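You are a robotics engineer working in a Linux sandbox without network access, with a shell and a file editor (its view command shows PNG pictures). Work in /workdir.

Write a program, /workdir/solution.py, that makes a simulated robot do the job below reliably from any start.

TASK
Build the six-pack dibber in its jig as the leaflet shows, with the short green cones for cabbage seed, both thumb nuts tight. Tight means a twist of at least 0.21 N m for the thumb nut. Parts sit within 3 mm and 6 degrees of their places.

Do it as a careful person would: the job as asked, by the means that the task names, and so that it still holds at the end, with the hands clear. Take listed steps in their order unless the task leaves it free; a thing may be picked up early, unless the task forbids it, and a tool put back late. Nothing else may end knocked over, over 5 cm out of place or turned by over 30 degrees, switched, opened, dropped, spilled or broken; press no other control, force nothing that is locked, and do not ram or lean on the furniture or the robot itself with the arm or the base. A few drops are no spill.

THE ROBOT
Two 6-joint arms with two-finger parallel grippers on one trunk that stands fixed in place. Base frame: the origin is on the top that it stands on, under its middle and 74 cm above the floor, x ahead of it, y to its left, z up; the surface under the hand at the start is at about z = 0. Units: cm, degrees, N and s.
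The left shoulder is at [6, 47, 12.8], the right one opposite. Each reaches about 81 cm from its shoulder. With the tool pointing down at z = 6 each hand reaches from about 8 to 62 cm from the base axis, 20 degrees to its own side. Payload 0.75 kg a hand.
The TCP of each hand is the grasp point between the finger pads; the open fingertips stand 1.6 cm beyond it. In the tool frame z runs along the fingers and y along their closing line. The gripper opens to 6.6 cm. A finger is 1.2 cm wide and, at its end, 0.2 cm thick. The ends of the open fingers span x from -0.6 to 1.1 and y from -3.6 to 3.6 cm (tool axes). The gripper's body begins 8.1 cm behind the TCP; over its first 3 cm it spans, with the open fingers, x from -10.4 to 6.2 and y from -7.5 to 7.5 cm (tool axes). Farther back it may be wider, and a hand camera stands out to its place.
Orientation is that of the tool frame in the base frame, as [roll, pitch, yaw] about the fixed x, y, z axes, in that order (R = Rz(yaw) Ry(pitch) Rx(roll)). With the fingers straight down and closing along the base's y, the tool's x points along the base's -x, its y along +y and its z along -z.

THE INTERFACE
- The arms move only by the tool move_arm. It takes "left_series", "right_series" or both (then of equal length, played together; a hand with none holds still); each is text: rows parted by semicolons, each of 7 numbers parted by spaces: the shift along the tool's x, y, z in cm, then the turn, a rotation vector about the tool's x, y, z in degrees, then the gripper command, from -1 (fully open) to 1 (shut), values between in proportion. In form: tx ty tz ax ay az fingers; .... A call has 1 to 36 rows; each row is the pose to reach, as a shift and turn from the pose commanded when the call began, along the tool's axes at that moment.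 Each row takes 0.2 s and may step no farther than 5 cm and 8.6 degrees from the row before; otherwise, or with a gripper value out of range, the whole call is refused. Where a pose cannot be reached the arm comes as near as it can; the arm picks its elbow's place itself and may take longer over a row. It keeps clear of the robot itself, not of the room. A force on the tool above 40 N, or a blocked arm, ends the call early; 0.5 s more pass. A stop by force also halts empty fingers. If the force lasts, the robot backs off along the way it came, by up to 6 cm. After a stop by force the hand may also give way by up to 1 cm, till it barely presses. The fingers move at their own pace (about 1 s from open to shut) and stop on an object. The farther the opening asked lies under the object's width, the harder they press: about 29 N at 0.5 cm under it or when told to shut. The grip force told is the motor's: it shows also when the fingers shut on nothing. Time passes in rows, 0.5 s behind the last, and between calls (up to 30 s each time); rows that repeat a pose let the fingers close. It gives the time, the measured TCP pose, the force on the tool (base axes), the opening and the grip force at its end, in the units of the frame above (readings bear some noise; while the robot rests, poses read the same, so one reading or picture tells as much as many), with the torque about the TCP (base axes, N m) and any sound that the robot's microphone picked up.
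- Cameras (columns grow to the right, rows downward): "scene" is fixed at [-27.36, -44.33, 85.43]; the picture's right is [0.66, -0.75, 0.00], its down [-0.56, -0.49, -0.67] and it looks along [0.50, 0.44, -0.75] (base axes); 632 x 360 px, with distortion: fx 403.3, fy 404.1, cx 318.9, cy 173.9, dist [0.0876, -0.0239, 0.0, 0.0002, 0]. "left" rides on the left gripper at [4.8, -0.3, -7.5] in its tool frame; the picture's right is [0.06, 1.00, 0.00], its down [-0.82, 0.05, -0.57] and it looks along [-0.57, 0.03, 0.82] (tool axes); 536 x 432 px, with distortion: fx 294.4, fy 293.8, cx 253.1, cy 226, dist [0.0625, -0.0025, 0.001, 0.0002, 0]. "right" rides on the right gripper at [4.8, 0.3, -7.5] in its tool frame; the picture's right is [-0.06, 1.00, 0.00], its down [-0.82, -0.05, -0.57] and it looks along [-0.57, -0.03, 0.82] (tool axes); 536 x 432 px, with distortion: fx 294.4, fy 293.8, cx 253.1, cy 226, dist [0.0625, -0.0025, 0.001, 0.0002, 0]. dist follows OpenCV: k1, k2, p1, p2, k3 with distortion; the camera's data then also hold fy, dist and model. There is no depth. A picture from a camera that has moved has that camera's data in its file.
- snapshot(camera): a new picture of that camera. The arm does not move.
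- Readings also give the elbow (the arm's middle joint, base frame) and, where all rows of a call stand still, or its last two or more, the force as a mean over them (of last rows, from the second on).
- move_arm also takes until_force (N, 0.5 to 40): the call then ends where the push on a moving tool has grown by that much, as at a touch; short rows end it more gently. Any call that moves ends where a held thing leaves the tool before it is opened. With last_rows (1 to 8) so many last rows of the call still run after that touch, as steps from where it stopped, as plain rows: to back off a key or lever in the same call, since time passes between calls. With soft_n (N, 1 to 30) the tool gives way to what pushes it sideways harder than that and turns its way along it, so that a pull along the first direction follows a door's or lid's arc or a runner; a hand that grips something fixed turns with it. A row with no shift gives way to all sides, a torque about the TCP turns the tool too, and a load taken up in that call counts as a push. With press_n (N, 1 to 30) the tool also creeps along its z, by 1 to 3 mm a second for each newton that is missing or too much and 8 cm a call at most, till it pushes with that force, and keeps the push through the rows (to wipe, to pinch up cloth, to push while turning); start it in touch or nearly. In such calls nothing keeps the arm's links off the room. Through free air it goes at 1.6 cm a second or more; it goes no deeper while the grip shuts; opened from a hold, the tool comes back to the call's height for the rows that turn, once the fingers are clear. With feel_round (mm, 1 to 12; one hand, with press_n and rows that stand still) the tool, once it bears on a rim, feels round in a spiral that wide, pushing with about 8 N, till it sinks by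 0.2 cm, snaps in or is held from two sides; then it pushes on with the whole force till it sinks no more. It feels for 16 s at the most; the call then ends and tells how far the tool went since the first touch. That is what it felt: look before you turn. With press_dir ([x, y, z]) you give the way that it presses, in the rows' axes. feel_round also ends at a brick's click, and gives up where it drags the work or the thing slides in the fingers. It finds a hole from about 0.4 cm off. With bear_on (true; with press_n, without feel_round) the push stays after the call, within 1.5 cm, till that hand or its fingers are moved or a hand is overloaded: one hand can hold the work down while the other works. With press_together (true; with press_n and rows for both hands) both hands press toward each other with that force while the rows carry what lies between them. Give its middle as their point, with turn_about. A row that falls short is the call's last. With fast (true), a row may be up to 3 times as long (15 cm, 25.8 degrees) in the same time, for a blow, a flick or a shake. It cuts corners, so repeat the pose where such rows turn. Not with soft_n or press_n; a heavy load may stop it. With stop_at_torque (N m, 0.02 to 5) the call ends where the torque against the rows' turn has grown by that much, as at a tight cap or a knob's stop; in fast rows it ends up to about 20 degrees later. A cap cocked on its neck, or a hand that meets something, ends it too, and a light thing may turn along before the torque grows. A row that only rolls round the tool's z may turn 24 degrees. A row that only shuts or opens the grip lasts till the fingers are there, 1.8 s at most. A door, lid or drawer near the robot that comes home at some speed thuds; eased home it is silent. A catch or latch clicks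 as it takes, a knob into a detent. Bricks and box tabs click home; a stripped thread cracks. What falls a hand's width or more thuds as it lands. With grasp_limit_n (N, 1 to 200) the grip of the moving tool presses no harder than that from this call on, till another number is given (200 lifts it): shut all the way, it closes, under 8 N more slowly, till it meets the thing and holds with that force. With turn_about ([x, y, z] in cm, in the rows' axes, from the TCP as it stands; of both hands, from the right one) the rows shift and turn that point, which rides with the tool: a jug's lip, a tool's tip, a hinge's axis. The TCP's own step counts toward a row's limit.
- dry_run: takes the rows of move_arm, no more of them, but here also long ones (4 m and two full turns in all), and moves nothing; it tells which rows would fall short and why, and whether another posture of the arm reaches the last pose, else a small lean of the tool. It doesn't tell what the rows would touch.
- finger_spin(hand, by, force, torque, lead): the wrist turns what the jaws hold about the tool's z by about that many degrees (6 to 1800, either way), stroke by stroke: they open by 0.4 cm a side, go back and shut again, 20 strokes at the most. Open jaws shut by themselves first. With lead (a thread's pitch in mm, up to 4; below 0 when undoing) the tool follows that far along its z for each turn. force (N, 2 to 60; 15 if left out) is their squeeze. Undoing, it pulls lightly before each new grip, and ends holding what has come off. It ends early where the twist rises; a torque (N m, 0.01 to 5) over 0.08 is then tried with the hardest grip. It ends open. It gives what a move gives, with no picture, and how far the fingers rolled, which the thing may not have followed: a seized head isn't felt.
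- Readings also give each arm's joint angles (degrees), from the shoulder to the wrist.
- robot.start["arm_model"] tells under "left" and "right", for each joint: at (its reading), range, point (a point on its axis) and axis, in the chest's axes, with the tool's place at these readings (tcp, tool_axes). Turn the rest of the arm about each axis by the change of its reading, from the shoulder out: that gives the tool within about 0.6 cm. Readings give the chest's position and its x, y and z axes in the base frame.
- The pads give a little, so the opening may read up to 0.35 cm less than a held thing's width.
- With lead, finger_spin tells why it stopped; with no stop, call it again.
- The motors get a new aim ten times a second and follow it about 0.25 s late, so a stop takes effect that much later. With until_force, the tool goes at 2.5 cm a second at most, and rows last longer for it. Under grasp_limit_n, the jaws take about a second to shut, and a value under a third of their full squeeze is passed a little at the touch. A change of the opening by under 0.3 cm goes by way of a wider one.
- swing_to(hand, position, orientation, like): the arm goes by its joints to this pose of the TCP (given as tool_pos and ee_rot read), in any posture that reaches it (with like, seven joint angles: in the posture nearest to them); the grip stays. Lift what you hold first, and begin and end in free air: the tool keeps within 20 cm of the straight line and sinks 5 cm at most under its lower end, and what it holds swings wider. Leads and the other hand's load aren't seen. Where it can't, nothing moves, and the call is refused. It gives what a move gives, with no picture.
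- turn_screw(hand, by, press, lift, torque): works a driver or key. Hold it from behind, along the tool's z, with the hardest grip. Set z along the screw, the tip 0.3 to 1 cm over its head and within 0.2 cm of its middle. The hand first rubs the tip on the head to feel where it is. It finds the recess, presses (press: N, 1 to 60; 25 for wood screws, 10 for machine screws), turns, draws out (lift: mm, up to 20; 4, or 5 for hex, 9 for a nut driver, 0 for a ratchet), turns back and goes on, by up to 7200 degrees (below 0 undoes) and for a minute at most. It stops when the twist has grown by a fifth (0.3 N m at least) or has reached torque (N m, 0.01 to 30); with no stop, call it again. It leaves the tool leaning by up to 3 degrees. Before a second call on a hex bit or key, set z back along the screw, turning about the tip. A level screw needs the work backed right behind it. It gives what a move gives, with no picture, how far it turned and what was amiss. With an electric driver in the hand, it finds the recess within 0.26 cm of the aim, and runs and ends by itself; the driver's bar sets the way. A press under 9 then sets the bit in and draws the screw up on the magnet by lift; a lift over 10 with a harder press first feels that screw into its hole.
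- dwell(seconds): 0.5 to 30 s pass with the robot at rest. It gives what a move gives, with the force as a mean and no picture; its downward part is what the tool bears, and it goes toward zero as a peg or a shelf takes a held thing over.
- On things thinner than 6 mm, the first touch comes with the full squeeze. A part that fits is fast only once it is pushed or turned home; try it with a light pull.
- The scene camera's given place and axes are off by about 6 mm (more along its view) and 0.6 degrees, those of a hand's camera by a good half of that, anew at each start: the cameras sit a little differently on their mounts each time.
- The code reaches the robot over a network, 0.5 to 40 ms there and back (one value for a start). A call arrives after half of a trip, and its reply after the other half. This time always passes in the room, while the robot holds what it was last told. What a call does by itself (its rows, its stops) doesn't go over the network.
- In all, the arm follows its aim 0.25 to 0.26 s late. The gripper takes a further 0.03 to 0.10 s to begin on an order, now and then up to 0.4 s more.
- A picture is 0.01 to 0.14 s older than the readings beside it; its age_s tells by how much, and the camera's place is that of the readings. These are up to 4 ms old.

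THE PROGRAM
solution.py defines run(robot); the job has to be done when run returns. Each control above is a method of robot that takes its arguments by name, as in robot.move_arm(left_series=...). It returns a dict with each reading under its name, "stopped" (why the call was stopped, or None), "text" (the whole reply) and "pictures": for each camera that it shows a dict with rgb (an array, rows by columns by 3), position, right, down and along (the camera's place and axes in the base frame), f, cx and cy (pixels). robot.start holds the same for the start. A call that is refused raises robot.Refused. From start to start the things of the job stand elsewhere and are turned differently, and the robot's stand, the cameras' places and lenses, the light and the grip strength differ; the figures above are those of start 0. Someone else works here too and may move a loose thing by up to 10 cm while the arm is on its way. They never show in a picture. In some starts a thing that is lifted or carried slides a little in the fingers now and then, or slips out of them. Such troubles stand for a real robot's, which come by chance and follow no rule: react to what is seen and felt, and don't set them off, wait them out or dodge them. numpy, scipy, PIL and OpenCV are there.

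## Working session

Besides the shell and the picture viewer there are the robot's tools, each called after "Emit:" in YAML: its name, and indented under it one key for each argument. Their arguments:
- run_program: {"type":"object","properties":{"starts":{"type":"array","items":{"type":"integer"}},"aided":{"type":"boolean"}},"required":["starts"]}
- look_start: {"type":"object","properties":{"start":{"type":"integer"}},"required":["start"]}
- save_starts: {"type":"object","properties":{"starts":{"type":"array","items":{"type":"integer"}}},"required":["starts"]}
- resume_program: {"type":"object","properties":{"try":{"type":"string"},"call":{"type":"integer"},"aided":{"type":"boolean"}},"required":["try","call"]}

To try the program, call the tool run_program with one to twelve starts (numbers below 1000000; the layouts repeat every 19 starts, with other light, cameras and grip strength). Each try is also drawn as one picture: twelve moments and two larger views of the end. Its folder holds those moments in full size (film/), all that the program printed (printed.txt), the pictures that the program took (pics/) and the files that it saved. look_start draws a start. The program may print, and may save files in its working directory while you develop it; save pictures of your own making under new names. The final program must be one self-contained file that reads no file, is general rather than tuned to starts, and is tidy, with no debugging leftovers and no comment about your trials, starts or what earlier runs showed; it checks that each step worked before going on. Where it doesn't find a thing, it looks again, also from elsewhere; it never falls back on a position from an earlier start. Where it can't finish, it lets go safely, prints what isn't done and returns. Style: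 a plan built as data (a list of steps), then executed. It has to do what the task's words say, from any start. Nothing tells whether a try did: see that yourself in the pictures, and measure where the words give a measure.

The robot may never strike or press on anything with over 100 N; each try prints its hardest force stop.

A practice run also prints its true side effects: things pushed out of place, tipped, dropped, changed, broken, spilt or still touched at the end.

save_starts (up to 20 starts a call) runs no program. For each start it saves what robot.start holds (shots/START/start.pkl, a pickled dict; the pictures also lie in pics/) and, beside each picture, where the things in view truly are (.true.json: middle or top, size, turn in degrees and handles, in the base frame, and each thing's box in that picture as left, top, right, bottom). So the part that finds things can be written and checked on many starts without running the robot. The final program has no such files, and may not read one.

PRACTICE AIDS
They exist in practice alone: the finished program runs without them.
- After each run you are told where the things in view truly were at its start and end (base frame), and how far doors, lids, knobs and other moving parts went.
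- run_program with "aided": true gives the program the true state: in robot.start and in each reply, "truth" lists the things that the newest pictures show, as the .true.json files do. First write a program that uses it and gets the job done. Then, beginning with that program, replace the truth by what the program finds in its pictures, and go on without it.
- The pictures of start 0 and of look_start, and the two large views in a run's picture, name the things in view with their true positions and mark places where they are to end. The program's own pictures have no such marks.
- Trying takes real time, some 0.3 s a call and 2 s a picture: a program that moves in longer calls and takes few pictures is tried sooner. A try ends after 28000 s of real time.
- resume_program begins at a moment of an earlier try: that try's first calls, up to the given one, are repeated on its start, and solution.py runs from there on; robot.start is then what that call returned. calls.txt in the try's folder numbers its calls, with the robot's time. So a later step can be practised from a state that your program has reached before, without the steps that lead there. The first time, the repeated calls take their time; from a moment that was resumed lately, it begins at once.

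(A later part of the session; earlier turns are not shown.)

```bash
cd /workdir && cat src/55_grasps.py src/70_job.py
```

```text
# ---------------------------------------------------------------- choosing how to carry a part

LOOK_BACK, LIFT, PLAY, RELAY_COST = 7.0, 3.0, 1.0, 3.0
Goal = namedtuple("Goal", "pose hover probes drop seat")
Goal.__doc__ = "Where a part is to be; how high above that its way down begins, has passed each rim, and it is let go."
Carry = namedtuple("Carry", "cost part arm grip take goal")
Carry.__doc__ = "The next move of a part: take is its present pose, turned about its axis to suit the grip."


def strain(arm, tools, spheres, solids):
    """The cost of taking the tool through poses (first axis): infinite if out of reach or in collision."""
    joints = arm.chain.joints(tools)
    usable = (within_limits(joints) & (joints[..., 2] - arm.offsets[2] > 25)).all(0) & (np.ptp(joints, axis=0) < 45).all(-1)
    cost = np.full(usable.shape, np.inf)
    if usable.any():
        joints, spot = joints[:, usable], tools[0][usable][0, :3, 3]
        solids = [solid for solid in solids if solid.distance(spot) < 16 + 4 * solid.half[2]]
        need = np.r_[0.07 + 0.045 * (FINGERTIP - spheres[:, 2]), [2.0] * 8]
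        spare = (room(arm.chain, joints, spheres, solids) / need).min((0, 2))
        elbow, roll, bend, spin = np.moveaxis(joints[..., 2:] - (max(arm.offsets[2], 0), 0, 0, 0), -1, 0)
        excess = np.stack([(48 - elbow) / 12, (39 - elbow) / 4, (elbow - 150) / 12, (abs(roll) - 50) / 30,
                           (bend - 110) / 12, (35 - bend) / 12, (abs(spin) - 60) / 130])
        crowding = 2 * np.maximum(3.5 / np.maximum(spare, 1) - 1, 0)
        cost[usable] = np.where(spare > 1, crowding + (np.maximum(excess, 0).max(1) ** 2).sum(0), np.inf)
    return cost


def grip_costs(arms, kind, pose, rises, backs, solids):
    """For each arm, turn of the part and grip: the cost of being there, so much higher and so much farther back."""
    tools = (pose @ kind.turns)[:, None] @ np.array([grip.tool for grip in kind.grips])
    tools = np.array([shifted(tools, rise * UP) for rise in rises] + [tools @ frame(-back * UP) for back in backs])
    widths, costs = np.array([grip.width for grip in kind.grips]), np.zeros((len(arms), *tools.shape[1:3]))
    for cost, arm in zip(costs, arms):
        for width in set(widths):
            cost[:, widths == width] = strain(arm, tools[:, :, widths == width], hand_spheres(width + PLAY), solids)
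    return costs


def lift_from(pose):
    """How far a part goes straight up when it is taken; one that may hang on the studs has to come off them."""
    return max(STUD_TOP + 0.6 - pose[2, 3], LIFT) if pose[2, 3] > PLATE_TOP + 1.5 else LIFT


def way_down(goal):
    return np.linspace(goal.drop, goal.hover, int((goal.hover - goal.drop) / 2.5) + 2)


def plan_carry(arms, parts, goals, solids, rests, dislike):
    """Shares out the goals among the parts and returns the best move to make now, if need be to one of the rests.

    solids(part) lists all that is in the way of that part; rests() lists free places on the bench;
    dislike is an added cost for each arm, turn of the part and grip.
    """
    kind = parts[0].kind
    own = np.array([grip.cost for grip in kind.grips])
    unfit = np.array([0 if grip.seats else np.inf for grip in kind.grips])

    def taking(pose, part):
        return grip_costs(arms, kind, pose, (0, lift_from(pose)), (LOOK_BACK / 3, LOOK_BACK), solids(part)) + own + dislike

    def putting(goal):
        costs = grip_costs(arms, kind, goal.pose, way_down(goal), (), solids(parts[0] if len(parts) == 1 else None))
        return costs.min(1) + (0 if goal.seat is None else unfit)

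    def table(takes, puts):
        return np.array([[(take.min(1) + put).min() for put in puts] for take in takes])

    takes, puts = [taking(part.pose, part) for part in parts], [putting(goal) for goal in goals]
    totals, stops = table(takes, puts)[:, None], list(goals)
    if totals[:, 0][linear_sum_assignment(np.minimum(totals[:, 0], 99))].max() > 2 * RELAY_COST:
        stops += rests()
        puts += [putting(rest) for rest in stops[len(goals):]]
        onward = table([taking(rest.pose, parts[0]) for rest in stops[len(goals):]], puts) + RELAY_COST
        if onward.size:
            direct, between = onward[:, :len(goals)], onward[:, len(goals):]
            remaining = np.minimum(direct, (between[:, :, None] + direct).min(1))
            totals = np.concatenate([totals, table(takes, puts[len(goals):])[:, :, None] + remaining], 1)
    p, g = min(zip(*linear_sum_assignment(np.minimum(totals.min(1), 99))), key=lambda pair: totals[pair[0], :, pair[1]].min())
    via = totals[p, :, g].argmin()
    stop = len(goals) + via - 1 if via else g
    costs = takes[p] + puts[stop][:, None]
    a, t, h = np.unravel_index(costs.argmin(), costs.shape)
    return Carry(totals[p, via, g], parts[p], arms[a], kind.grips[h], parts[p].pose @ kind.turns[t], stops[stop])


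def free_rests(kind, solids):
    """Places on the bench with room about them, where both hands can best reach."""
    spots = np.array([(x, y, 1) for x in range(14, 53, 2) for y in range(-30, 31, 2)], float)
    span = np.hypot(spots[:, 0] - 6, abs(spots[:, 1]) + 47)
    rests = []
    for rest in kind.rests:
        points = spots[:, None] + apply(rest, kind.spheres()[:, :3])
        free = np.min([solid.distance(points).min(1) for solid in solids], 0) - kind.spheres()[0, 3]
        merit = np.where(free > 1.5, np.minimum(free, 7) - 0.6 * np.maximum(span - 51, 0), -np.inf)
        for _ in range(2 if len(kind.rests) > 2 else 4):
            if np.isfinite(merit.max()):
                spot = spots[merit.argmax()]
                rests.append(Goal(shifted(rest, spot - UP), LIFT, (), 0.1, None))
                merit[length(spots - spot) < 12] = -np.inf
    return rests


def plan_nudge(arms, part, solids, rng):
    """A push with shut fingers that takes a part out into the open: the arm, the 'grip' it begins at, and the shift."""
    skin, spheres = apply(part.pose, part.kind.skin), hand_spheres(0)
    least = min(0.1, *(solid.distance(skin).min() for solid in solids)) - 0.1
    pushes = []
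    for way in turn(2, np.arange(0, 360, 15))[:, :, 0]:
        for shift in way * np.arange(1.0, 7)[:, None]:
            if min(solid.distance(skin + shift).min() for solid in solids) < least:
                break
            pushes.append((min(5, *(solid.distance(part.middle + shift + 2 * UP) for solid in solids))
                           + 0.1 * length(shift) + 0.7 * rng.random(), shift))
    swings, slants = turn(2, rng.uniform(0, 360, 300)), 35 * rng.random(300)
    attitudes = frame(rot=swings @ turn(1, slants) @ turn(2, rng.uniform(0, 360, 300)) @ POINTING_DOWN)
    for _, shift in sorted((push for push in pushes if length(push[1]) > 1.5), key=lambda push: -push[0])[:40]:
        start = part.middle + unit(shift) * (((skin - part.middle) @ unit(shift)).min() - 1)
        start[2] = (skin[:, 2].min() + part.middle[2]) / 2 + 0.1
        tools = shifted(attitudes, start) @ frame((-0.3, 0, -FINGERTIP))
        shift = shift + unit(shift)
        path = np.array([tools, shifted(tools, shift / 2), shifted(tools, shift), tools @ frame(-LOOK_BACK * UP)])
        hidden = np.maximum(-tools[:, :3, 0] @ unit(shift), 0)
        costs = np.array([strain(arm, path, spheres, solids) + slants / 20 + 2 * hidden for arm in arms])
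        a, t = np.unravel_index(costs.argmin(), costs.shape)
        if np.isfinite(costs[a, t]) and min(solid.distance(tools[t, :3, 3]) for solid in part.solids()) > 0.5:
            return arms[a], Grip(inverse(part.pose) @ tools[t], -PLAY, 0, 0, False), shift
    raise Setback(f"no hand gets at the {part.kind.name}")


# ---------------------------------------------------------------- the bench

PARKED = np.array([0.0, -22, 95, 0, 102, 0])
SURVEY = np.array([[7, 4, 82, -16, 106, -56], [85, -38, 118, -29, 111, -73], [29, 11, 52, -14, 102, -140],
                   [91, -21, 95, -20, 72, -149], [104, -14, 83, 5, 112, 76], [39, -11, 90, 24, 69, 142],
                   [34, 14, 50, 38, 98, 121], [22, 18, 46, 36, 107, 111]], float)
SEEN = 0.55
PITCH, NUT_HOME = 0.125, 13.9


def seats(jig, kind):
    """Where the parts of a kind go."""
    if kind is CONE:
        return [Goal(jig @ frame((*hole, PLATE_TOP - 3)), 3.8, (2.2,), 0.4, i) for i, hole in enumerate(HOLES)]
    z, drop = {KEEPER: (6.7, 0.2), SPACER: (7.9, 0.2), HANDLE: (11.9, 0.2), NUT: (STUD_TOP - 0.15, -0.3)}[kind]
    probes = () if kind is NUT else (STUD_TOP - 0.95 - z, STUD_SHOULDER - 1 - z)
    return [Goal(jig @ frame((*spot, z)), STUD_TOP + 0.6 - z, probes, drop, i)
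            for i, spot in enumerate(STUDS if kind.is_round else [(0, 0)])]


class Bench:
    """What is known of the bench, and the ways to learn more and to move the arms over it."""

    def __init__(self, robot):
        self.arms = [Arm(robot, "left"), Arm(robot, "right")]
        self.jig = self.leaflet = self.block = None
        self.views, self.plate_traces, self.parts = [], [], []
        self.rng, self.setbacks = np.random.default_rng(0), 0

    def fixtures(self):
        solids = ROBOT_SOLIDS + (jig_solids(self.jig) if self.jig is not None else [])
        return solids + (leaflet_solids(self.leaflet) if self.leaflet is not None else [])

    def hiding(self):
        """The known things that are not parts."""
        return self.fixtures() + ([Solid(self.block, 9.5, 5, BLOCK_TOP)] if self.block is not None else [])

    def in_sight(self, but=None):
        return self.hiding() + [solid for part in self.parts if part is not but
                                for solid in part.solids(but is not None and part.kind is but.kind)]

    def obstacles(self, but=None):
        solids = self.in_sight(but) + KEPT_FREE + (UNSEEN_SOLIDS[1:] if self.leaflet is None else [])
        return solids + ([Solid(self.block, 8.2, 3.6, BLOCK_TOP + 1)] if self.block is not None else UNSEEN_SOLIDS[:1])

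    def loose(self, kind):
        return [part for part in self.parts if part.kind is kind and part.seat is None]

    def seated(self, kind):
        return [part for part in self.parts if part.kind is kind and part.seat is not None]

    def missing(self, kind):
        return kind.count - sum(part.kind is kind for part in self.parts)

    def free_seats(self, kind):
        return [goal for goal in seats(self.jig, kind) if goal.seat not in [part.seat for part in self.seated(kind)]]

    def travel(self, arm, goal, opening=None, part=None, held=None):
        """Takes an arm to joint angles, with the other arm out of the way; held is the part's pose in the hand."""
        for other in self.arms:
            if other is not arm and abs(other.joints - PARKED).max() > 12:
                self.drive(other, PARKED)
        self.drive(arm, goal, opening, part, held)

    def drive(self, arm, goal, opening=None, part=None, held=None):
        spheres = hand_spheres(arm.opening)
        if opening is not None:
            spheres = np.r_[spheres, hand_spheres(opening)]
        if part is not None:
            load = part.kind.spheres()
            spheres = np.r_[spheres, np.c_[apply(held, load[:, :3]), load[:, 3]]]
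        waypoints = route(arm.chain, arm.joints, goal, spheres, self.obstacles(part))
        arm.reset_aim()
        arm.asked_opening = arm.asked_opening if opening is None else opening
        stopped = arm.follow(waypoints)
        if stopped:
            raise Setback(stopped)

    def look_from(self, arm, places):
        views = []
        for joints in places:
            self.travel(arm, joints, FINGER_OPEN)
            views.append(arm.look())
        return views

    def viewpoints(self, arm, target, distances, hiding=()):
        return viewpoints(arm, target, distances, self.obstacles(), hiding, self.rng)

    def survey(self):
        """Views of the whole bench; from the second time on, from somewhat other places."""
        views, varied = [], bool(self.views)
        for arm in self.arms:
            places = np.clip(SURVEY + varied * self.rng.normal(0, (8, 2, 2, 8, 4, 25), SURVEY.shape), JOINT_LOW, JOINT_HIGH)
            free = room(arm.chain, places, hand_spheres(FINGER_OPEN), self.obstacles()).min(-1) > TRAVEL_ROOM
            views += self.look_from(arm, np.where(free[:, None], places, SURVEY))
        return views

    def look_about(self, spot):
        arm, target = self.arms[int(spot[1] < 0)], ring(3, spot[2], spot, 8)
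        places = self.viewpoints(arm, target, (24, 34), [solid for solid in self.hiding() if solid.distance(target).min() > 0.3])
        return self.look_from(arm, most_unlike(places, 5)) or self.survey()

    def follow_plate(self, views):
        """The plate has some play in the jig. Tells whether the views show where it is now."""
        solids = stud_solids(self.jig) + [solid for part in self.parts for solid in part.solids()]
        pose, share, traces = fit(views, PLATE_CONTOURS, self.jig, (0.15, 0.15, 0, 0, 0, 0.7), solids)
        LOG_TEXT("plate %.2f %d %s" % (share, sum(trace.sought.sum() for trace in traces), to_row(inverse(self.jig) @ pose)))
        SHOTS.append(("plate", views[0], -1, pose, share, self.jig, TAP and TAP.n))
        if share < 0.7 or sum(trace.sought.sum() for trace in traces) < 80:
            return False
        for part in self.parts:
            if part.seat is not None:
                part.pose = pose @ inverse(self.jig) @ part.pose
        self.jig = pose
        return True

    def sight_plate(self, arm, like):
        """Looks steeply down on the plate, with the arm in a posture like the given one."""
        middle = apply(self.jig, (0, 0, PLATE_TOP))
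        places = self.viewpoints(arm, middle[None], (21, 27))
        slants = angle_between((arm.chain.pose(places) @ arm.mount)[:, :3, 3] - middle, UP)
        for joints in places[np.argsort(unlikeness(places, like) + 2 * slants)[:40:15]]:
            if self.follow_plate(self.look_from(arm, [joints])):
                return

    def review(self, views):
        """Brings all that is loose up to date with new views."""
        self.block = find_block(views, self.fixtures(), self.jig, self.block)
        for part in [part for part in self.parts if part.seat is None]:
            near = showing(views, part.middle, self.in_sight(part))
            if len(near) > 1 and part.kind.locate(near, part.pose, 0.02, self.in_sight(part))[1] < SEEN - 0.1:
                self.parts.remove(part)
        chart = Chart((-15, -58), (72, 58))
        for kind in KINDS:
            if self.missing(kind):
                solids = self.hiding() + [solid for part in self.parts if part.seat is not None for solid in part.solids()]
                self.parts += seek(views, kind, chart, solids, self.parts)[:self.missing(kind)]
        LOG_PARTS(self, views)

    def search(self, part, spot):
        """Looks for a part that is not where it should be: in the free seats, about a spot, then everywhere."""
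        self.parts.remove(part)
        part.seat, views = None, self.look_about(spot)
        for goal in self.free_seats(part.kind):
            near = showing(views, apply(goal.pose, (0, 0, part.kind.height + 1)), self.hiding())
            if near and (self.check_seat(part, goal, near) or self.check_studs(part, goal, near)):
                self.parts.append(part)
                break
        self.review(views)
        if any(self.missing(kind) for kind in KINDS):
            self.review(self.survey() + views)

    def check_seat(self, part, goal, views):
        """Takes the part as seated if the views show it so. A nut may be anywhere along its thread."""
        kind, travel = part.kind, goal.pose[2, 3] - NUT_HOME if part.kind is NUT else 0
        pose, share = max((kind.fit(views, shifted(goal.pose, -depth * UP), (0.1, 0.1, 0.15, 0.7, 0.7, 0.7), self.in_sight(part))
                           for depth in np.arange(0, travel + 0.1, 0.375)), key=lambda result: result[1])
        seat = shifted(goal.pose, -np.clip(goal.pose[2, 3] - pose[2, 3], 0, travel) * UP)
        LOG("placed", views[0], kind, pose, share, goal.pose)
        if share < SEEN or length(kind.middle(pose) - kind.middle(seat)) > 0.5 or lean(pose) > 6:
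            return False
        part.pose, part.seat = seat, goal.seat
        return True

    def check_studs(self, part, goal, views):
        """Takes the part as loose on the studs if the views show it stuck on its way down them."""
        if len(goal.probes) < 2:
            return False
        kind = part.kind
        guesses = [kind.tilted(shifted(goal.pose, rise * UP), tilt) for rise in np.arange(goal.hover - 1.9, 0.4, -0.7)
                   for tilt in ((0,) if kind.is_round else (-5, 0, 5))]
        pose, share = max((kind.fit(views[:4], guess, (0.1, 0.1, 0.3, 2, 2, 0.7), self.in_sight(part)) for guess in guesses),
                          key=lambda result: result[1])
        LOG("stuck", views[0], kind, pose, share, goal.pose)
        if share > SEEN:
            part.pose = pose
        return share > SEEN
```

```bash
cd /workdir && cat src/80_fit.py src/90_plan.py
```

```text
# ---------------------------------------------------------------- handling the parts

class Hand:
    """An arm at work on one part."""

    def __init__(self, bench, part, arm, grip):
        self.bench, self.part, self.kind, self.arm, self.grip = bench, part, part.kind, arm, grip
        self.held, self.taken, self.share = inverse(grip.tool), None, None
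        self.opening = min(grip.width + PLAY, FINGER_OPEN)

    def holds(self):
        return self.arm.asked_opening == 0 and any(abs(self.arm.opening - grip.width) < 0.45 for grip in self.kind.grips)

    def tool_for(self, pose, rise=0.0):
        return shifted(pose, rise * UP) @ inverse(self.held)

    def approach(self):
        """Brings the open fingers around the part, seeing it from ever closer by."""
        arm, part = self.arm, self.part
        self.bench.travel(arm, arm.chain.joints(self.tool_for(part.pose) @ frame(-LOOK_BACK * UP)), self.opening)
        for back, tolerance in ((LOOK_BACK / 3, 0.2), (0, 0.08)):
            view = arm.look()
            doubt = (0.4, 0.4, 0, 0, 0, 2) if lean(part.pose) < 0.1 else (0.1, 0.2, 0.1, 2, 2, 2)
            pose, share = self.kind.fit([view], part.pose, doubt, self.bench.in_sight(part), (12, 7, 4, 2))
            LOG("before", view, self.kind, pose, share, part.pose)
            if share < SEEN - 0.1 * (not back):
                raise Setback(f"the {self.kind.name} is not where it was")
            part.pose, goal = pose, self.tool_for(pose) @ frame(-back * UP)
            if room(arm.chain, arm.chain.joints(goal), hand_spheres(self.opening), self.bench.obstacles(part)).min() < -0.1:
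                raise Setback(f"there is no room for the hand at the {self.kind.name}")
            if arm.line(goal):
                raise Setback("the hand met something")
            arm.settle(goal, tolerance)

    def close(self):
        self.arm.set_fingers(0)
        self.taken = self.arm.pose
        if not self.holds():
            raise Setback(f"the {self.kind.name} is not in the grip")

    def pick(self):
        self.approach()
        self.close()
        error = apply(inverse(self.arm.pose), self.part.middle) - self.kind.middle(self.held)
        self.held = shifted(self.held, error * (1, 0, 1))
        self.measure()
        if self.arm.line(shifted(self.arm.pose, lift_from(self.part.pose) * UP)):
            raise Setback(f"the {self.kind.name} did not come along")
        self.measure()

    def measure(self):
        """Sees how the part sits in the fingers. Depth and tilt are taken from the picture only once it has slid."""
        if not self.holds():
            raise Setback(f"the {self.kind.name} has left the grip")
        view, solids = self.arm.look(), self.bench.in_sight(self.part)
        tool = view.camera @ inverse(self.arm.mount)
        guess = tool @ self.held
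        from_above = abs(unit(view.camera[:3, 3] - self.kind.middle(guess)) @ guess[:3, 2]) > 0.6 or not self.kind.is_round
        pose, share = self.kind.fit([view], guess, (0.2 * from_above, 0.1, 0.2 * (not from_above), 0, 0, 0.5), solids, (12, 7, 4, 2))
        moved = self.share is not None and length(pose[:3, 3] - guess[:3, 3]) > 0.12
        LOG("held", view, self.kind, pose, share, guess)
        if moved or share < max(SEEN, (self.share or 0) - 0.2):
            slid, better = max((self.kind.fit([view], self.kind.tilted(shifted(guess, -fall * UP), tilt),
                                              (0.3, 0.1, 0.3, 1, 5, 1), solids, (16, 10, 6, 3, 2))
                                for fall in (0, 0.5) for tilt in (0, -10, 10)), key=lambda result: result[1])
            LOG("slid", view, self.kind, slid, better, guess)
            if moved or better > max(share + 0.12, SEEN):
                pose, share = slid, 0 if self.kind is NUT else better
            if share < 0.35:
                raise Setback(f"the {self.kind.name} sits badly in the fingers")
        self.part.pose, self.held, self.share = pose, inverse(tool) @ pose, share

    def best_turn(self, goal):
        solids = self.bench.obstacles(self.part)
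        tools = np.array([self.tool_for(goal.pose @ self.kind.turns, rise) for rise in way_down(goal)])
        costs = strain(self.arm, tools, hand_spheres(self.opening), solids)
        if not np.isfinite(costs.min()):
            raise Setback(f"the {self.kind.name} sits badly in the fingers")
        if self.kind is NUT and goal.seat is not None:
            costs -= arcs(np.isfinite(costs))
        return self.kind.turns[costs.argmin()], arcs(np.isfinite(costs))[costs.argmin()]

    def put(self, goal):
        """Sets the part down, by stages and as far as it goes."""
        arm = self.arm
        turned, arc = self.best_turn(goal)
        pose, level = goal.pose @ turned, goal.hover
        above = arm.chain.joints(self.tool_for(pose, level))
        self.bench.travel(arm, raised(above, 3), part=self.part, held=self.held)
        arm.follow([above], APPROACH_STEP)
        self.measure()
        self.align(pose, level, 0.3 if goal.seat is None else 0.05)
        for probe, widest in zip(goal.probes, (0.45, 0.12)):
            pose, level = self.feel_in(pose, level, probe, widest), probe
        for rise in np.linspace(level, goal.drop, int((level - goal.drop) / 3) + 2)[1:]:
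            if arm.line(self.tool_for(pose, rise), FITTING_STEP, touching=True) or self.lag(pose, rise) > 1.2:
                break
        if self.kind is NUT and goal.seat is not None:
            self.roll(shifted(pose, goal.drop * UP), 0, arc)
        self.withdraw(goal.hover - goal.drop)
        self.part.pose = goal.pose
        if goal.seat is not None and not self.bench.check_seat(self.part, goal, [arm.look()]):
            raise Setback(f"the {self.kind.name} is not in its place")

    def align(self, pose, rise, tolerance):
        self.arm.settle(self.tool_for(pose, rise), tolerance, apply(self.held, self.kind.skin))

    def lag(self, pose, rise):
        lag = (apply(self.arm.pose @ self.held, self.kind.skin) - apply(pose, self.kind.skin))[:, 2].max() - rise
        LOG_TEXT("down %.1f lag %.2f" % (rise, lag))
        return lag

    def feel_in(self, pose, start, end, widest):
        """Takes the part down past a rim on which it may catch, by tries that spiral outward. Returns where it went in."""
        for attempt in range(16):
            offset = min(0.11 * np.sqrt(attempt), widest) * turn(2, 137.5 * attempt)[:, 0]
            aim = pose @ frame(offset, turn(2, (0, 0.4, -0.4)[attempt % 3]))
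            if attempt:
                self.arm.line(self.tool_for(aim, start))
                self.measure()
            self.align(aim, start, 0.06)
            stopped = self.arm.line(self.tool_for(aim, end), FITTING_STEP, touching=True)
            if self.kind is not CONE:
                self.measure()
            if not stopped and self.lag(aim, end) < 0.55:
                return aim
        raise Setback(f"the {self.kind.name} does not go into its place")

    def roll(self, pose, start, end, lift=0.0, **options):
        """Turns the hand along a nut's thread, or so much above it, between two angles from the nut's pose."""
        angles = np.linspace(start, end, int(abs(end - start) / 10) + 2)[1:]
        rises = lift * (angles != end) - PITCH * angles / 360
        tools = self.tool_for(pose @ frame(rises[:, None] * UP, turn(2, -angles)))
        return self.arm.follow(self.arm.chain.joints(tools), touching=True, **options)

    def withdraw(self, rise):
        """Opens the fingers and takes them up and away."""
        arm = self.arm
        arm.set_fingers(max(self.opening, arm.opening))
        arm.follow(climb(arm.chain, arm.joints, max(rise, 2) + 3), APPROACH_STEP)

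    def put_back(self):
        """Returns a part that is still held to where it was taken."""
        arm = self.arm
        if length(arm.pose[:3, 3] - self.taken[:3, 3]) > 1:
            if length(self.part.middle - self.bench.jig[:3, 3]) < 20:
                arm.follow(climb(arm.chain, arm.joints, max(STUD_TOP + 1 - self.part.pose[2, 3], 1)), APPROACH_STEP)
            self.bench.travel(arm, arm.chain.joints(shifted(self.taken, LIFT * UP)), part=self.part, held=self.held)
            arm.line(shifted(self.taken, 0.1 * UP), FITTING_STEP, touching=True)
        self.part.pose = arm.pose @ self.held

    def carry(self, goal):
        """Moves the part to the goal. After a setback it is put back and looked for."""
        if goal.seat is not None and self.kind is not CONE:
            self.bench.sight_plate(self.arm, self.arm.chain.joints(self.tool_for(goal.pose @ self.best_turn(goal)[0], goal.hover)))
            goal = seats(self.bench.jig, self.kind)[goal.seat]
        try:
            self.pick()
            self.put(goal)
        except (Setback, self.arm.robot.Refused) as setback:
            LOG_TEXT(setback)
            if self.holds():
                self.put_back()
            spot = self.kind.middle(self.arm.pose @ self.held) if self.arm.asked_opening == 0 else self.part.middle
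            self.withdraw(3)
            self.bench.search(self.part, np.minimum(spot, (np.inf, np.inf, PLATE_TOP)))
            raise

    def nudge(self, shift):
        """Pushes the part over the bench and looks where it has got to."""
        try:
            self.approach()
            self.arm.line(shifted(self.tool_for(self.part.pose), shift), FITTING_STEP, touching=True)
        finally:
            self.withdraw(4)
            self.bench.search(self.part, self.part.middle + shift / 2)


def arcs(free):
    """For each of the turns of a round part: by how many degrees the hand can roll on from there, clockwise."""
    return np.array([max(np.cumprod(np.roll(free[::-1], k + 1)).sum() - 1, 0) for k in range(len(free))]) * 360 / len(free)


# ---------------------------------------------------------------- the thumb nuts

SNUG, TIGHT, AMPLY_TIGHT, TWIST_PER_DEGREE = 0.17, 0.33, 0.41, 0.006


class Spinner(Hand):
    """A hand that turns a nut on its stud, stroke by stroke. The twists that it reads include up to 0.1 N m of friction."""

    def __init__(self, bench, nut, enough_arc):
        poses = frame(nut.pose[:3, 3]) @ NUT.turns
        options = [(arm, grip, arcs(np.isfinite(strain(
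            arm, np.array([shifted(poses @ grip.tool, rise * UP) for rise in (-0.5, 1.5)]),
            hand_spheres(grip.width + 1.3), bench.obstacles(nut))))) for arm in bench.arms for grip in NUT.grips if grip.seats]
        arm, grip, arc = max(options, key=lambda option: min(option[2].max(), enough_arc + option[2].max() / 100)
                             - 2 * abs(option[1].tilt))
        if not arc.max():
            raise Setback("no hand can turn the thumb nut")
        super().__init__(bench, nut, arm, grip)
        self.opening, self.arc, nut.pose = grip.width + 1.3, arc.max(), poses[arc.argmax()]
        self.turned, self.step = 0, 6

    def roll_back(self, tolerance):
        """Opens and returns to where a stroke begins."""
        arm, nut = self.arm, self.part
        arm.set_fingers(self.opening)
        nut.pose = shifted(nut.pose, -min(PITCH * self.turned / 360, nut.pose[2, 3] - NUT_HOME) * UP)
        if self.roll(nut.pose, self.turned, 0, lift=0.25):
            raise Setback("the hand met something")
        arm.settle(self.tool_for(nut.pose), tolerance)
        self.turned = 0

    def advance(self, degrees, **options):
        """Turns on by so many degrees, as far as the stroke allows. Returns why it was stopped, or None."""
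        start, self.turned = self.turned, min(self.turned + degrees, self.arc)
        stopped = self.roll(self.part.pose, start, self.turned, **options)
        if stopped:
            self.turned = max((heading(self.part.pose[:3, 0]) - heading((self.arm.pose @ self.held)[:3, 0]) + 10) % 360 - 10, 1)
        if not self.holds():
            raise Setback("the thumb nut has left the grip")
        return stopped

    def spin(self):
        """Whole strokes, while the nut is far from the handle and turns freely."""
        while self.part.pose[2, 3] > NUT_HOME + 0.3:
            self.close()
            stopped = self.advance(self.arc, stop_at_torque=0.14)
            LOG_TEXT("spin %d z %.2f %s" % (self.turned, self.part.pose[2, 3], self.arm.pose[:3, 3]))
            self.roll_back(0.13)
            if stopped:
                return

    def stroke(self, wanted):
        """One stroke, by steps that grow while the nut runs free and shorten near the wanted twist. Returns the most."""
        idle = self.arm.mean_twist()
        self.close()
        end, most = self.arc, 0
        while self.turned < end and most < wanted:
            if self.advance(self.step, **({"stop_at_torque": 0.1} if self.step > 30 else {})):
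                self.step = 6
                break
            twist = self.arm.mean_twist() - idle
            LOG_TEXT("turn %d %.2f w %.2f z %.2f idle %.2f" % (self.turned, twist, self.arm.opening, self.part.pose[2, 3], idle))
            most = max(most, twist)
            if most < SNUG - 0.02:
                self.step = min(2.5 * self.step, 120)
            else:
                longest = 1.4 * self.step if self.step < 15 else 10
                self.step, end = np.clip(0.5 * (wanted - most) / TWIST_PER_DEGREE, 5, longest), min(end, self.turned + 60)
        return most

    def turn_to(self, wanted):
        """Turns till the twist is read; three strokes that get the nut tight before the fingers slip also do."""
        self.spin()
        tight = 0
        for _ in range(int(3000 / self.arc) + 10):
            most = self.stroke(wanted)
            tight += most > TIGHT
            if most >= wanted or tight == 3:
                return
            self.step = self.step if most < SNUG - 0.02 else 6
            self.roll_back(0.08)
        raise Setback("the thumb nut does not get tight")


# ---------------------------------------------------------------- the steps

def find_jig(bench):
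    if not bench.views:
        for arm in bench.arms:
            arm.reset_aim()
            arm.line(shifted(arm.pose, (-5, 0, 7)), TRAVEL_STEP)
    views = bench.survey()
    bench.views += views
    for arm in bench.arms:
        arm.bench_colour = np.median(np.concatenate([view.rgb[view.clear > 0][::20] for view in views if view.arm is arm]), 0)
    for view in views:
        found = find_plate(view, bench.jig)
        if found:
            bench.jig = on_bench(*found[0][:2, 3], heading(found[0][:3, 0]))
            bench.plate_traces.append(found[1])
    if len(bench.plate_traces) < 2:
        raise Setback("the dibber plate is not to be seen")
    bench.jig = calibrate(bench.arms, bench.plate_traces, bench.jig)[0]
    bench.leaflet = find_leaflet(bench.views, bench.hiding())
    bench.block = find_block(bench.views, bench.fixtures(), bench.jig)


def calibrate_hands(bench):
    for arm in bench.arms[::-1]:
        for joints in most_unlike(bench.viewpoints(arm, apply(bench.jig, corners(4, 2, PLATE_TOP)), (18, 30)), 7):
            view, = bench.look_from(arm, [joints])
            bench.views.append(view)
            _, share, (trace,) = fit([view], PLATE_CONTOURS, bench.jig, np.repeat((0.7, 2), 3),
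                                     stud_solids(bench.jig), (12, 7, 4, 2, 2))
            found = (bench.jig, trace) if share > 0.6 and trace.sought.sum() > 150 else find_plate(view, bench.jig)
            if found:
                bench.plate_traces.append(found[1])
                bench.jig = calibrate(bench.arms, bench.plate_traces, bench.jig)[0]
    bench.jig, miss = calibrate(bench.arms, bench.plate_traces, bench.jig)
    LOG_TEXT("calibrated %d %.2f" % (len(bench.plate_traces), miss))
    if miss > 0.6 or min(sum(trace.view.arm is arm for trace in bench.plate_traces) for arm in bench.arms) < 6:
        raise Setback("the hands have not seen the plate well enough")


def find_parts(bench):
    bench.leaflet = None
    bench.leaflet = find_leaflet(bench.views, bench.hiding())
    bench.review(bench.views)
    if bench.leaflet is None or bench.block is None or any(bench.missing(kind) for kind in KINDS):
        bench.views += bench.survey()
        bench.review(bench.views)


def fit_all(bench, kind):
    for _ in range(3 * kind.count + 1):
        if not bench.free_seats(kind):
            return
        if not bench.loose(kind):
            bench.review(bench.survey())
        if not bench.loose(kind):
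            raise Setback(f"a {kind.name} is not to be seen")
        dislike = bench.setbacks * bench.rng.random((2, len(kind.turns), len(kind.grips)))
        carry = plan_carry(bench.arms, bench.loose(kind), bench.free_seats(kind), bench.obstacles,
                           lambda: free_rests(kind, bench.obstacles()), dislike)
        LOG_CARRY(bench, carry)
        if np.isinf(carry.cost):
            arm, grip, shift = plan_nudge(bench.arms, carry.part, bench.obstacles(carry.part), bench.rng)
            Hand(bench, carry.part, arm, grip).nudge(shift)
            raise Setback(f"a {kind.name} had to be pushed out into the open")
        carry.part.pose = carry.take
        Hand(bench, carry.part, carry.arm, carry.grip).carry(carry.goal)
        bench.setbacks = 0
    raise Setback(f"a {kind.name} does not get nearer to its place")


def turn_nut(bench, seat, twist):
    fit_all(bench, NUT)
    nut, = [part for part in bench.seated(NUT) if part.seat == seat]
    hand = Spinner(bench, nut, 360 if twist == SNUG else 60)
    LOG_CARRY(bench, Carry(hand.arc, nut, hand.arm, hand.grip, nut.pose, seats(bench.jig, NUT)[seat]))
    try:
        hand.approach()
        hand.turn_to(twist + 0.002 * abs(hand.grip.tilt))
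    except Setback as setback:
        LOG_TEXT(setback)
        hand.withdraw(0)
        bench.search(nut, nut.middle)
        raise
    hand.withdraw(0)


def park(bench):
    for arm in bench.arms:
        bench.drive(arm, PARKED)


Step = namedtuple("Step", "words action arguments tries")
PLAN = [
    Step("find the jig with the dibber plate", find_jig, (), 3),
    Step("calibrate the hands on the plate", calibrate_hands, (), 3),
    Step("find the parts", find_parts, (), 2),
    Step("set the six short green cones in the plate", fit_all, (CONE,), 14),
    Step("lay the keeper plate on the cones", fit_all, (KEEPER,), 8),
    Step("slide the two spacers onto the studs", fit_all, (SPACER,), 10),
    Step("lay the handle on the spacers", fit_all, (HANDLE,), 8),
    Step("start the two thumb nuts", fit_all, (NUT,), 12),
    Step("run the first thumb nut down", turn_nut, (0, SNUG), 4),
    Step("run the second thumb nut down", turn_nut, (1, SNUG), 4),
    Step("tighten the second thumb nut", turn_nut, (1, AMPLY_TIGHT), 3),
    Step("tighten the first thumb nut", turn_nut, (0, AMPLY_TIGHT), 3),
    Step("try the second thumb nut again", turn_nut, (1, AMPLY_TIGHT), 3),
    Step("take the hands clear", park, (), 2),
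]


def carry_out(robot, bench, step):
    for bench.setbacks in range(step.tries):
        try:
            step.action(bench, *step.arguments)
            return True
        except (Setback, robot.Refused) as setback:
            print(f"Setback in '{step.words}': {setback}")
    return False


def run(robot):
    bench = Bench(robot)
    for index, step in enumerate(PLAN):
        if not carry_out(robot, bench, step):
            carry_out(robot, bench, PLAN[-1])
            print("Not done: " + "; ".join(step.words for step in PLAN[index:-1] or PLAN[-1:]))
            return
    print("The dibber is built and both thumb nuts are tight.")
```

```bash
cd /workdir && grep -n Setback runs/024*/printed.txt | grep -v keeper | cut -c1-170; cat sh.py t31.py t36.py off.py; cat ed.py
```

```text
runs/024_start24/printed.txt:158:Setback in 'run the first thumb nut down': the thumb nut is not in the grip
runs/024_start25/printed.txt:22:Setback in 'set the six short green cones in the plate': the short cone is not where it was
runs/024_start25/printed.txt:164:Setback in 'run the first thumb nut down': the thumb nut is not in the grip
runs/024_start28/printed.txt:25:Setback in 'set the six short green cones in the plate': the short cone is not where it was
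runs/024_start29/printed.txt:32:Setback in 'set the six short green cones in the plate': the short cone sits badly in the fingers
runs/024_start30/printed.txt:40:Setback in 'set the six short green cones in the plate': the short cone sits badly in the fingers
runs/024_start34/printed.txt:156:Setback in 'run the first thumb nut down': the thumb nut is not in the grip
# sh.py run:call[:tag] ...  -> montage of logged fits (first shot at/after that call)
from off import *
ims=[]; cache={}
crop=int(os.environ.get('CROP',150)); scale=float(os.environ.get('SCALE',2))
for a in sys.argv[1:]:
    r,c,*t=a.split(':'); 
    if r not in cache: cache[r]=load(r)
    b,S=cache[r]
    s=[s for s in S if s[0]!='review' and s[6]>=int(c) and (not t or s[0]==t[0])][0]
    tag,v,k,pose,share,guess,n=s
    im=draw(v,KINDS[k].contours if k>=0 else PLATE_CONTOURS,pose,scale=scale,crop=crop); cv2.putText(im,'%s %d %s %.2f'%(r[-7:],n,tag,share),(4,14),0,.45,(0,255,255),1); ims.append(im)
n=int(os.environ.get('COLS',4)); ims+=[0*ims[0]]*(-len(ims)%n)
cv2.imwrite('v.png',np.vstack([np.hstack(ims[i:i+n]) for i in range(0,len(ims),n)]))
from off import *
b,S=load(sys.argv[1]); L=logof(sys.argv[1]); lo,hi=int(sys.argv[2]),int(sys.argv[3])
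for s in S:
    if s[0] in('review','plate') or not lo<=s[6]<=hi: continue
    tag,v,k,pose,share,guess,n=s; kind=KINDS[k]; T=L[n-1][2].get('truth') or []
    m=kind.middle(pose); T=[t for t in T if kind.name in t['name']]
    t=min(T,key=lambda t:length(np.array(t['centre'])-m)) if T else None
    print(n,tag,round(share,2),m,'yaw %.1f lean %.1f'%(heading(pose[:3,0]),lean(pose)),t and (t['centre'],t['yaw'],t.get('tilt')), t and (m-t['centre']))
print(b.jig[:3,3],heading(b.jig[:3,0]))
from off import *
L=logof(sys.argv[1]); name=sys.argv[2]; b,S=load(sys.argv[1])
for i in range(int(sys.argv[3]),int(sys.argv[4])):
    n,k,o=L[i-1]
    if n!='move_arm': continue
    h='left' if 'left_series' in k else 'right'; r=np.array(k[h+'_series'].split(';')[-1].split(),float); T=o.get('truth') or []
    a=b.arms[h=='right']; a.take(o)
    f=lambda nm:[(t['centre'],t['yaw'],t.get('tilt')) for t in T if nm in t['name'] and length(np.array(t['centre'][:2])-a.pose[:2,3])<12]
    print(i,h[0],len(k[h+'_series'].split(';')),'%.2f'%length(r[:3]),a.pose[:3,3],np.round(o[h+'_wrist_force']).astype(int),o[h+'_width'],f(name),f('dibber plate'))
# offline helpers: from off import *
import sys, json, glob, os
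src=''.join(open(f).read() for f in sorted(glob.glob('/workdir/src/*.py')))+open('/workdir/dev.py').read()
exec(compile(src,'lib.py','exec'))
from tools_m import montage
def load(run,name='job.pkl'): return undump(glob.glob(f'/workdir/runs/{run}*')[0]+'/'+name if not os.path.isdir(f'/workdir/runs/{run}') else f'/workdir/runs/{run}/{name}')
def logof(run): return pickle.load(open(f'/workdir/runs/{run}/log.pkl','rb'))
def truth(k):
    T={}
    for f in glob.glob(f'/workdir/shots/{k%19}/pics/*.true.json'):
        d=json.load(open(f)); d=d if isinstance(d,list) else d.get('things',d)
        for t in d: T[(t['name'],tuple(t['centre']))]=t
    return list(T.values())
def colour_chart(views,chart,z,solids=()):
    pts=np.dstack([chart.grid,np.full(chart.grid.shape[:2],z)]); tot=0; W=0
    for v in views:
        cam=v.camera; sh=v.shows(pts.reshape(-1,3),cam,solids).reshape(pts.shape[:2]); d=length(pts-cam[:3,3]); w=sh*((cam[2,3]-z)/d)**3*np.minimum(35/d,1.3)**2
        tot=tot+w[...,None]*v.colours(v.pixels(pts,cam))/v.arm.bench_colour*[140,130,115]; W=W+w
    return (tot/np.maximum(W,.02)[...,None]).clip(0,255).astype(np.uint8)[::-1,::-1,::-1].copy()
def grey(a): return cv2.cvtColor((np.clip(a,0,1)*255).astype(np.uint8)[::-1,::-1].copy(),cv2.COLOR_GRAY2BGR)
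def draw(view,contours=(),pose=None,trace=None,scale=1,crop=None,gam=.8):
    im=cv2.resize((255*(view.rgb[...,::-1]/255.)**gam).astype(np.uint8),None,fx=scale,fy=scale,interpolation=cv2.INTER_CUBIC); cam=view.camera; U=[]
    for _,c,loc,_ in (view.outlines(contours,inverse(pose)@cam) if contours else []):
        if len(loc):
            u=(view.pixels(apply(pose,loc),cam)+.5)*scale-.5; U.append(u)
            for p in u: cv2.circle(im,tuple((p*16).round().astype(int)),8,(0,0,255),-1,cv2.LINE_AA,4)
    if crop:
        c=(np.concatenate(U).mean(0) if U else np.array(im.shape[1::-1])/2).astype(int); im=cv2.copyMakeBorder(im,crop,crop,crop,crop,0); c=c.clip(0,np.array(im.shape[1::-1])-2*crop)
        im=im[c[1]:c[1]+2*crop,c[0]:c[0]+2*crop]
    return im

def old(run):
    j=load(run)
    for a in j.arms:
        if not hasattr(a,'nominal'): a.chain=a.nominal=Chain(a.side)
    j.jig,m=calibrate(j.arms,j.plate_traces,j.jig); j.block=None; j.block=find_block(j.views,j.hiding(),j.jig)
    return j

_undump=undump
def undump(name,robot=None):
    o=_undump(name,robot); b=o[0] if isinstance(o,tuple) else o
    for a in getattr(b,'arms',[]):
        for c in (a.chain,a.nominal):
            if not hasattr(c,'base'): c.base=frame(c.shoulder)
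    return o
Solid.alike=False
def sub(f,a,b,n=1):
    s=open('/workdir/src/'+f).read(); assert s.count(a)==n,(f,s.count(a),a); open('/workdir/src/'+f,'w').write(s.replace(a,b))
def between(f,a,b,new):
    s=open('/workdir/src/'+f).read(); assert s.count(a)==1,(f,s.count(a),a); i=s.index(a); j=s.index(b,i+len(a)) if b else len(s); open('/workdir/src/'+f,'w').write(s[:i]+new+s[j:])
```

```bash
cd /workdir && sed -n 150,162p runs/024_start24/printed.txt; sed -n 156,166p runs/024_start25/printed.txt; sed -n 149,158p runs/024_start34/printed.txt; echo; sed -n 24,34p runs/024_start29/printed.txt; sed -n 32,42p runs/024_start30/printed.txt
```

```text
  [468] turn 272 0.06 w 3.01 z 14.14 idle -0.01
  [472] turn 330 0.05 w 3.01 z 14.14 idle -0.01
  [485] turn 120 0.08 w 3.01 z 14.03 idle -0.01
  [489] turn 240 0.11 w 3.01 z 14.03 idle -0.01
  [490] move_arm: stopped in row 11 (right hand): the torque grew by the amount asked; the commanded pose is now the measured one []
  [505] the thumb nut is not in the grip
   placed 0.87 [-0.03  0.04 -0.86 -0.38 -0.24  0.  ]
  [519] parts leaflet True block [37.92 22.2 ] []
Setback in 'run the first thumb nut down': the thumb nut is not in the grip
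[519] thumb nut [ 40.24 -12.31  14.8 ] 0 right tilt 0 cost 330.0 seat 0 
   before 0.77 [ 0.03 -0.   -0.    0.    0.   -0.  ]
   before 0.8 [-0.05  0.03 -0.    0.    0.   -0.  ]
  [537] turn 6 0.14 w 3.01 z 13.90 idle -0.01
  [477] turn 240 0.06 w 3.03 z 14.06 idle -0.02
  [481] turn 330 0.06 w 3.03 z 14.06 idle -0.02
  [492] turn 120 0.06 w 3.03 z 13.94 idle -0.00
  [496] turn 240 0.08 w 3.03 z 13.94 idle -0.00
  [497] move_arm: stopped in row 4 (right hand): the torque grew by the amount asked; the commanded pose is now the measured one []
  [510] the thumb nut is not in the grip
   placed 0.88 [ 0.07 -0.08 -0.87  0.26 -0.58  0.  ]
  [524] parts leaflet True block [28.1  32.03] []
Setback in 'run the first thumb nut down': the thumb nut is not in the grip
[524] thumb nut [29.91 -2.69 14.8 ] 0 right tilt 0 cost 330.0 seat 0 
   before 0.81 [-0.12  0.06 -0.    0.    0.    0.  ]
  [503] turn 330 0.07 w 2.99 z 13.90 idle -0.01
  [515] turn 120 0.08 w 3.03 z 13.90 idle -0.02
  [519] turn 240 0.07 w 3.03 z 13.90 idle -0.02
  [520] move_arm: stopped in row 8 (right hand): the torque grew by the amount asked; the commanded pose is now the measured one []
  [532] the thumb nut is not in the grip
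   placed 0.6 [ 0.09 -0.02 -0.88 -0.74  0.3   0.  ]
  [546] parts leaflet True block [27.8  32.13] []
Setback in 'run the first thumb nut down': the thumb nut is not in the grip
[546] thumb nut [29.37 -2.29 14.8 ] 0 right tilt 0 cost 330.0 seat 0 
   before 0.74 [-0.05 -0.1  -0.    0.    0.    0.  ]

   before 0.99 [-0.03  0.    0.    0.    0.    0.  ]
   held 0.92 [ 0.37 -0.07  0.   -0.   -0.   -0.  ]
   held 0.85 [-0.   -0.01  0.02 -0.   -0.   -0.  ]
  [139] the short cone sits badly in the fingers
   placed 0.0 [-0.  0.  0.  0.  0. -0.]
   placed 0.0 [ 0.  0.  0.  0.  0. -0.]
   placed 0.0 [ 0.  0.  0.  0.  0. -0.]
  [155] parts leaflet True block [38.8  17.06] [('short ', 22.1, 27.7, 2.0, 0), ('short ', 27.8, 33.2, 1.9, 0), ('short ', 46.4, 15.2, 2.0, 0), ('keeper', 23.3, -34.4, 0.5, 0), ('spacer', 19.8, -12.7, 1.9, 0), ('spacer', 46.6, -13.4, 1.9, 0), ('handle', 44.6, -29.0, 0.9, 0), ('thumb ', 13.1, -9.2, 0.9, 0), ('thumb ', 27.1, -48.3, 0.9, 0), ('short ', 29.9, 21.6, 1.9, 177)]
Setback in 'set the six short green cones in the plate': the short cone sits badly in the fingers
[155] short cone [27.8  33.23  1.92] 0 left tilt 35 cost 1.6 seat 3 
   before 0.95 [ 0.06 -0.02  0.    0.    0.    0.  ]
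   before 1.0 [0.01 0.02 0.   0.   0.   0.  ]
   held 0.98 [-0.    0.01  0.18 -0.   -0.   -0.  ]
   held 0.97 [-0.  0. -0. -0.  0.  0.]
  [164] the short cone sits badly in the fingers
   placed 0.0 [ 0.  0.  0.  0.  0. -0.]
   placed 0.0 [ 0.  0.  0.  0.  0. -0.]
   placed 0.0 [ 0. -0.  0.  0.  0. -0.]
  [180] parts leaflet True block [33.09 16.9 ] [('short ', 43.3, 19.1, 1.9, 0), ('short ', 24.3, -24.4, 0.7, 73), ('keeper', 44.8, -35.2, 0.6, 0), ('spacer', 42.6, -7.6, 1.9, 0), ('spacer', 13.9, -17.9, 2.0, 0), ('handle', 30.9, -36.9, 0.9, 0), ('thumb ', 5.6, -29.2, 0.9, 0), ('thumb ', 45.5, 8.7, 0.8, 0), ('short ', 20.5, 19.1, 1.9, 0)]
Setback in 'set the six short green cones in the plate': the short cone sits badly in the fingers
[180] short cone [20.48 19.11  1.91] 0 right tilt -35 cost 1.7 seat 4 
   before 0.89 [ 0.07 -0.03  0.    0.    0.    0.  ]
```

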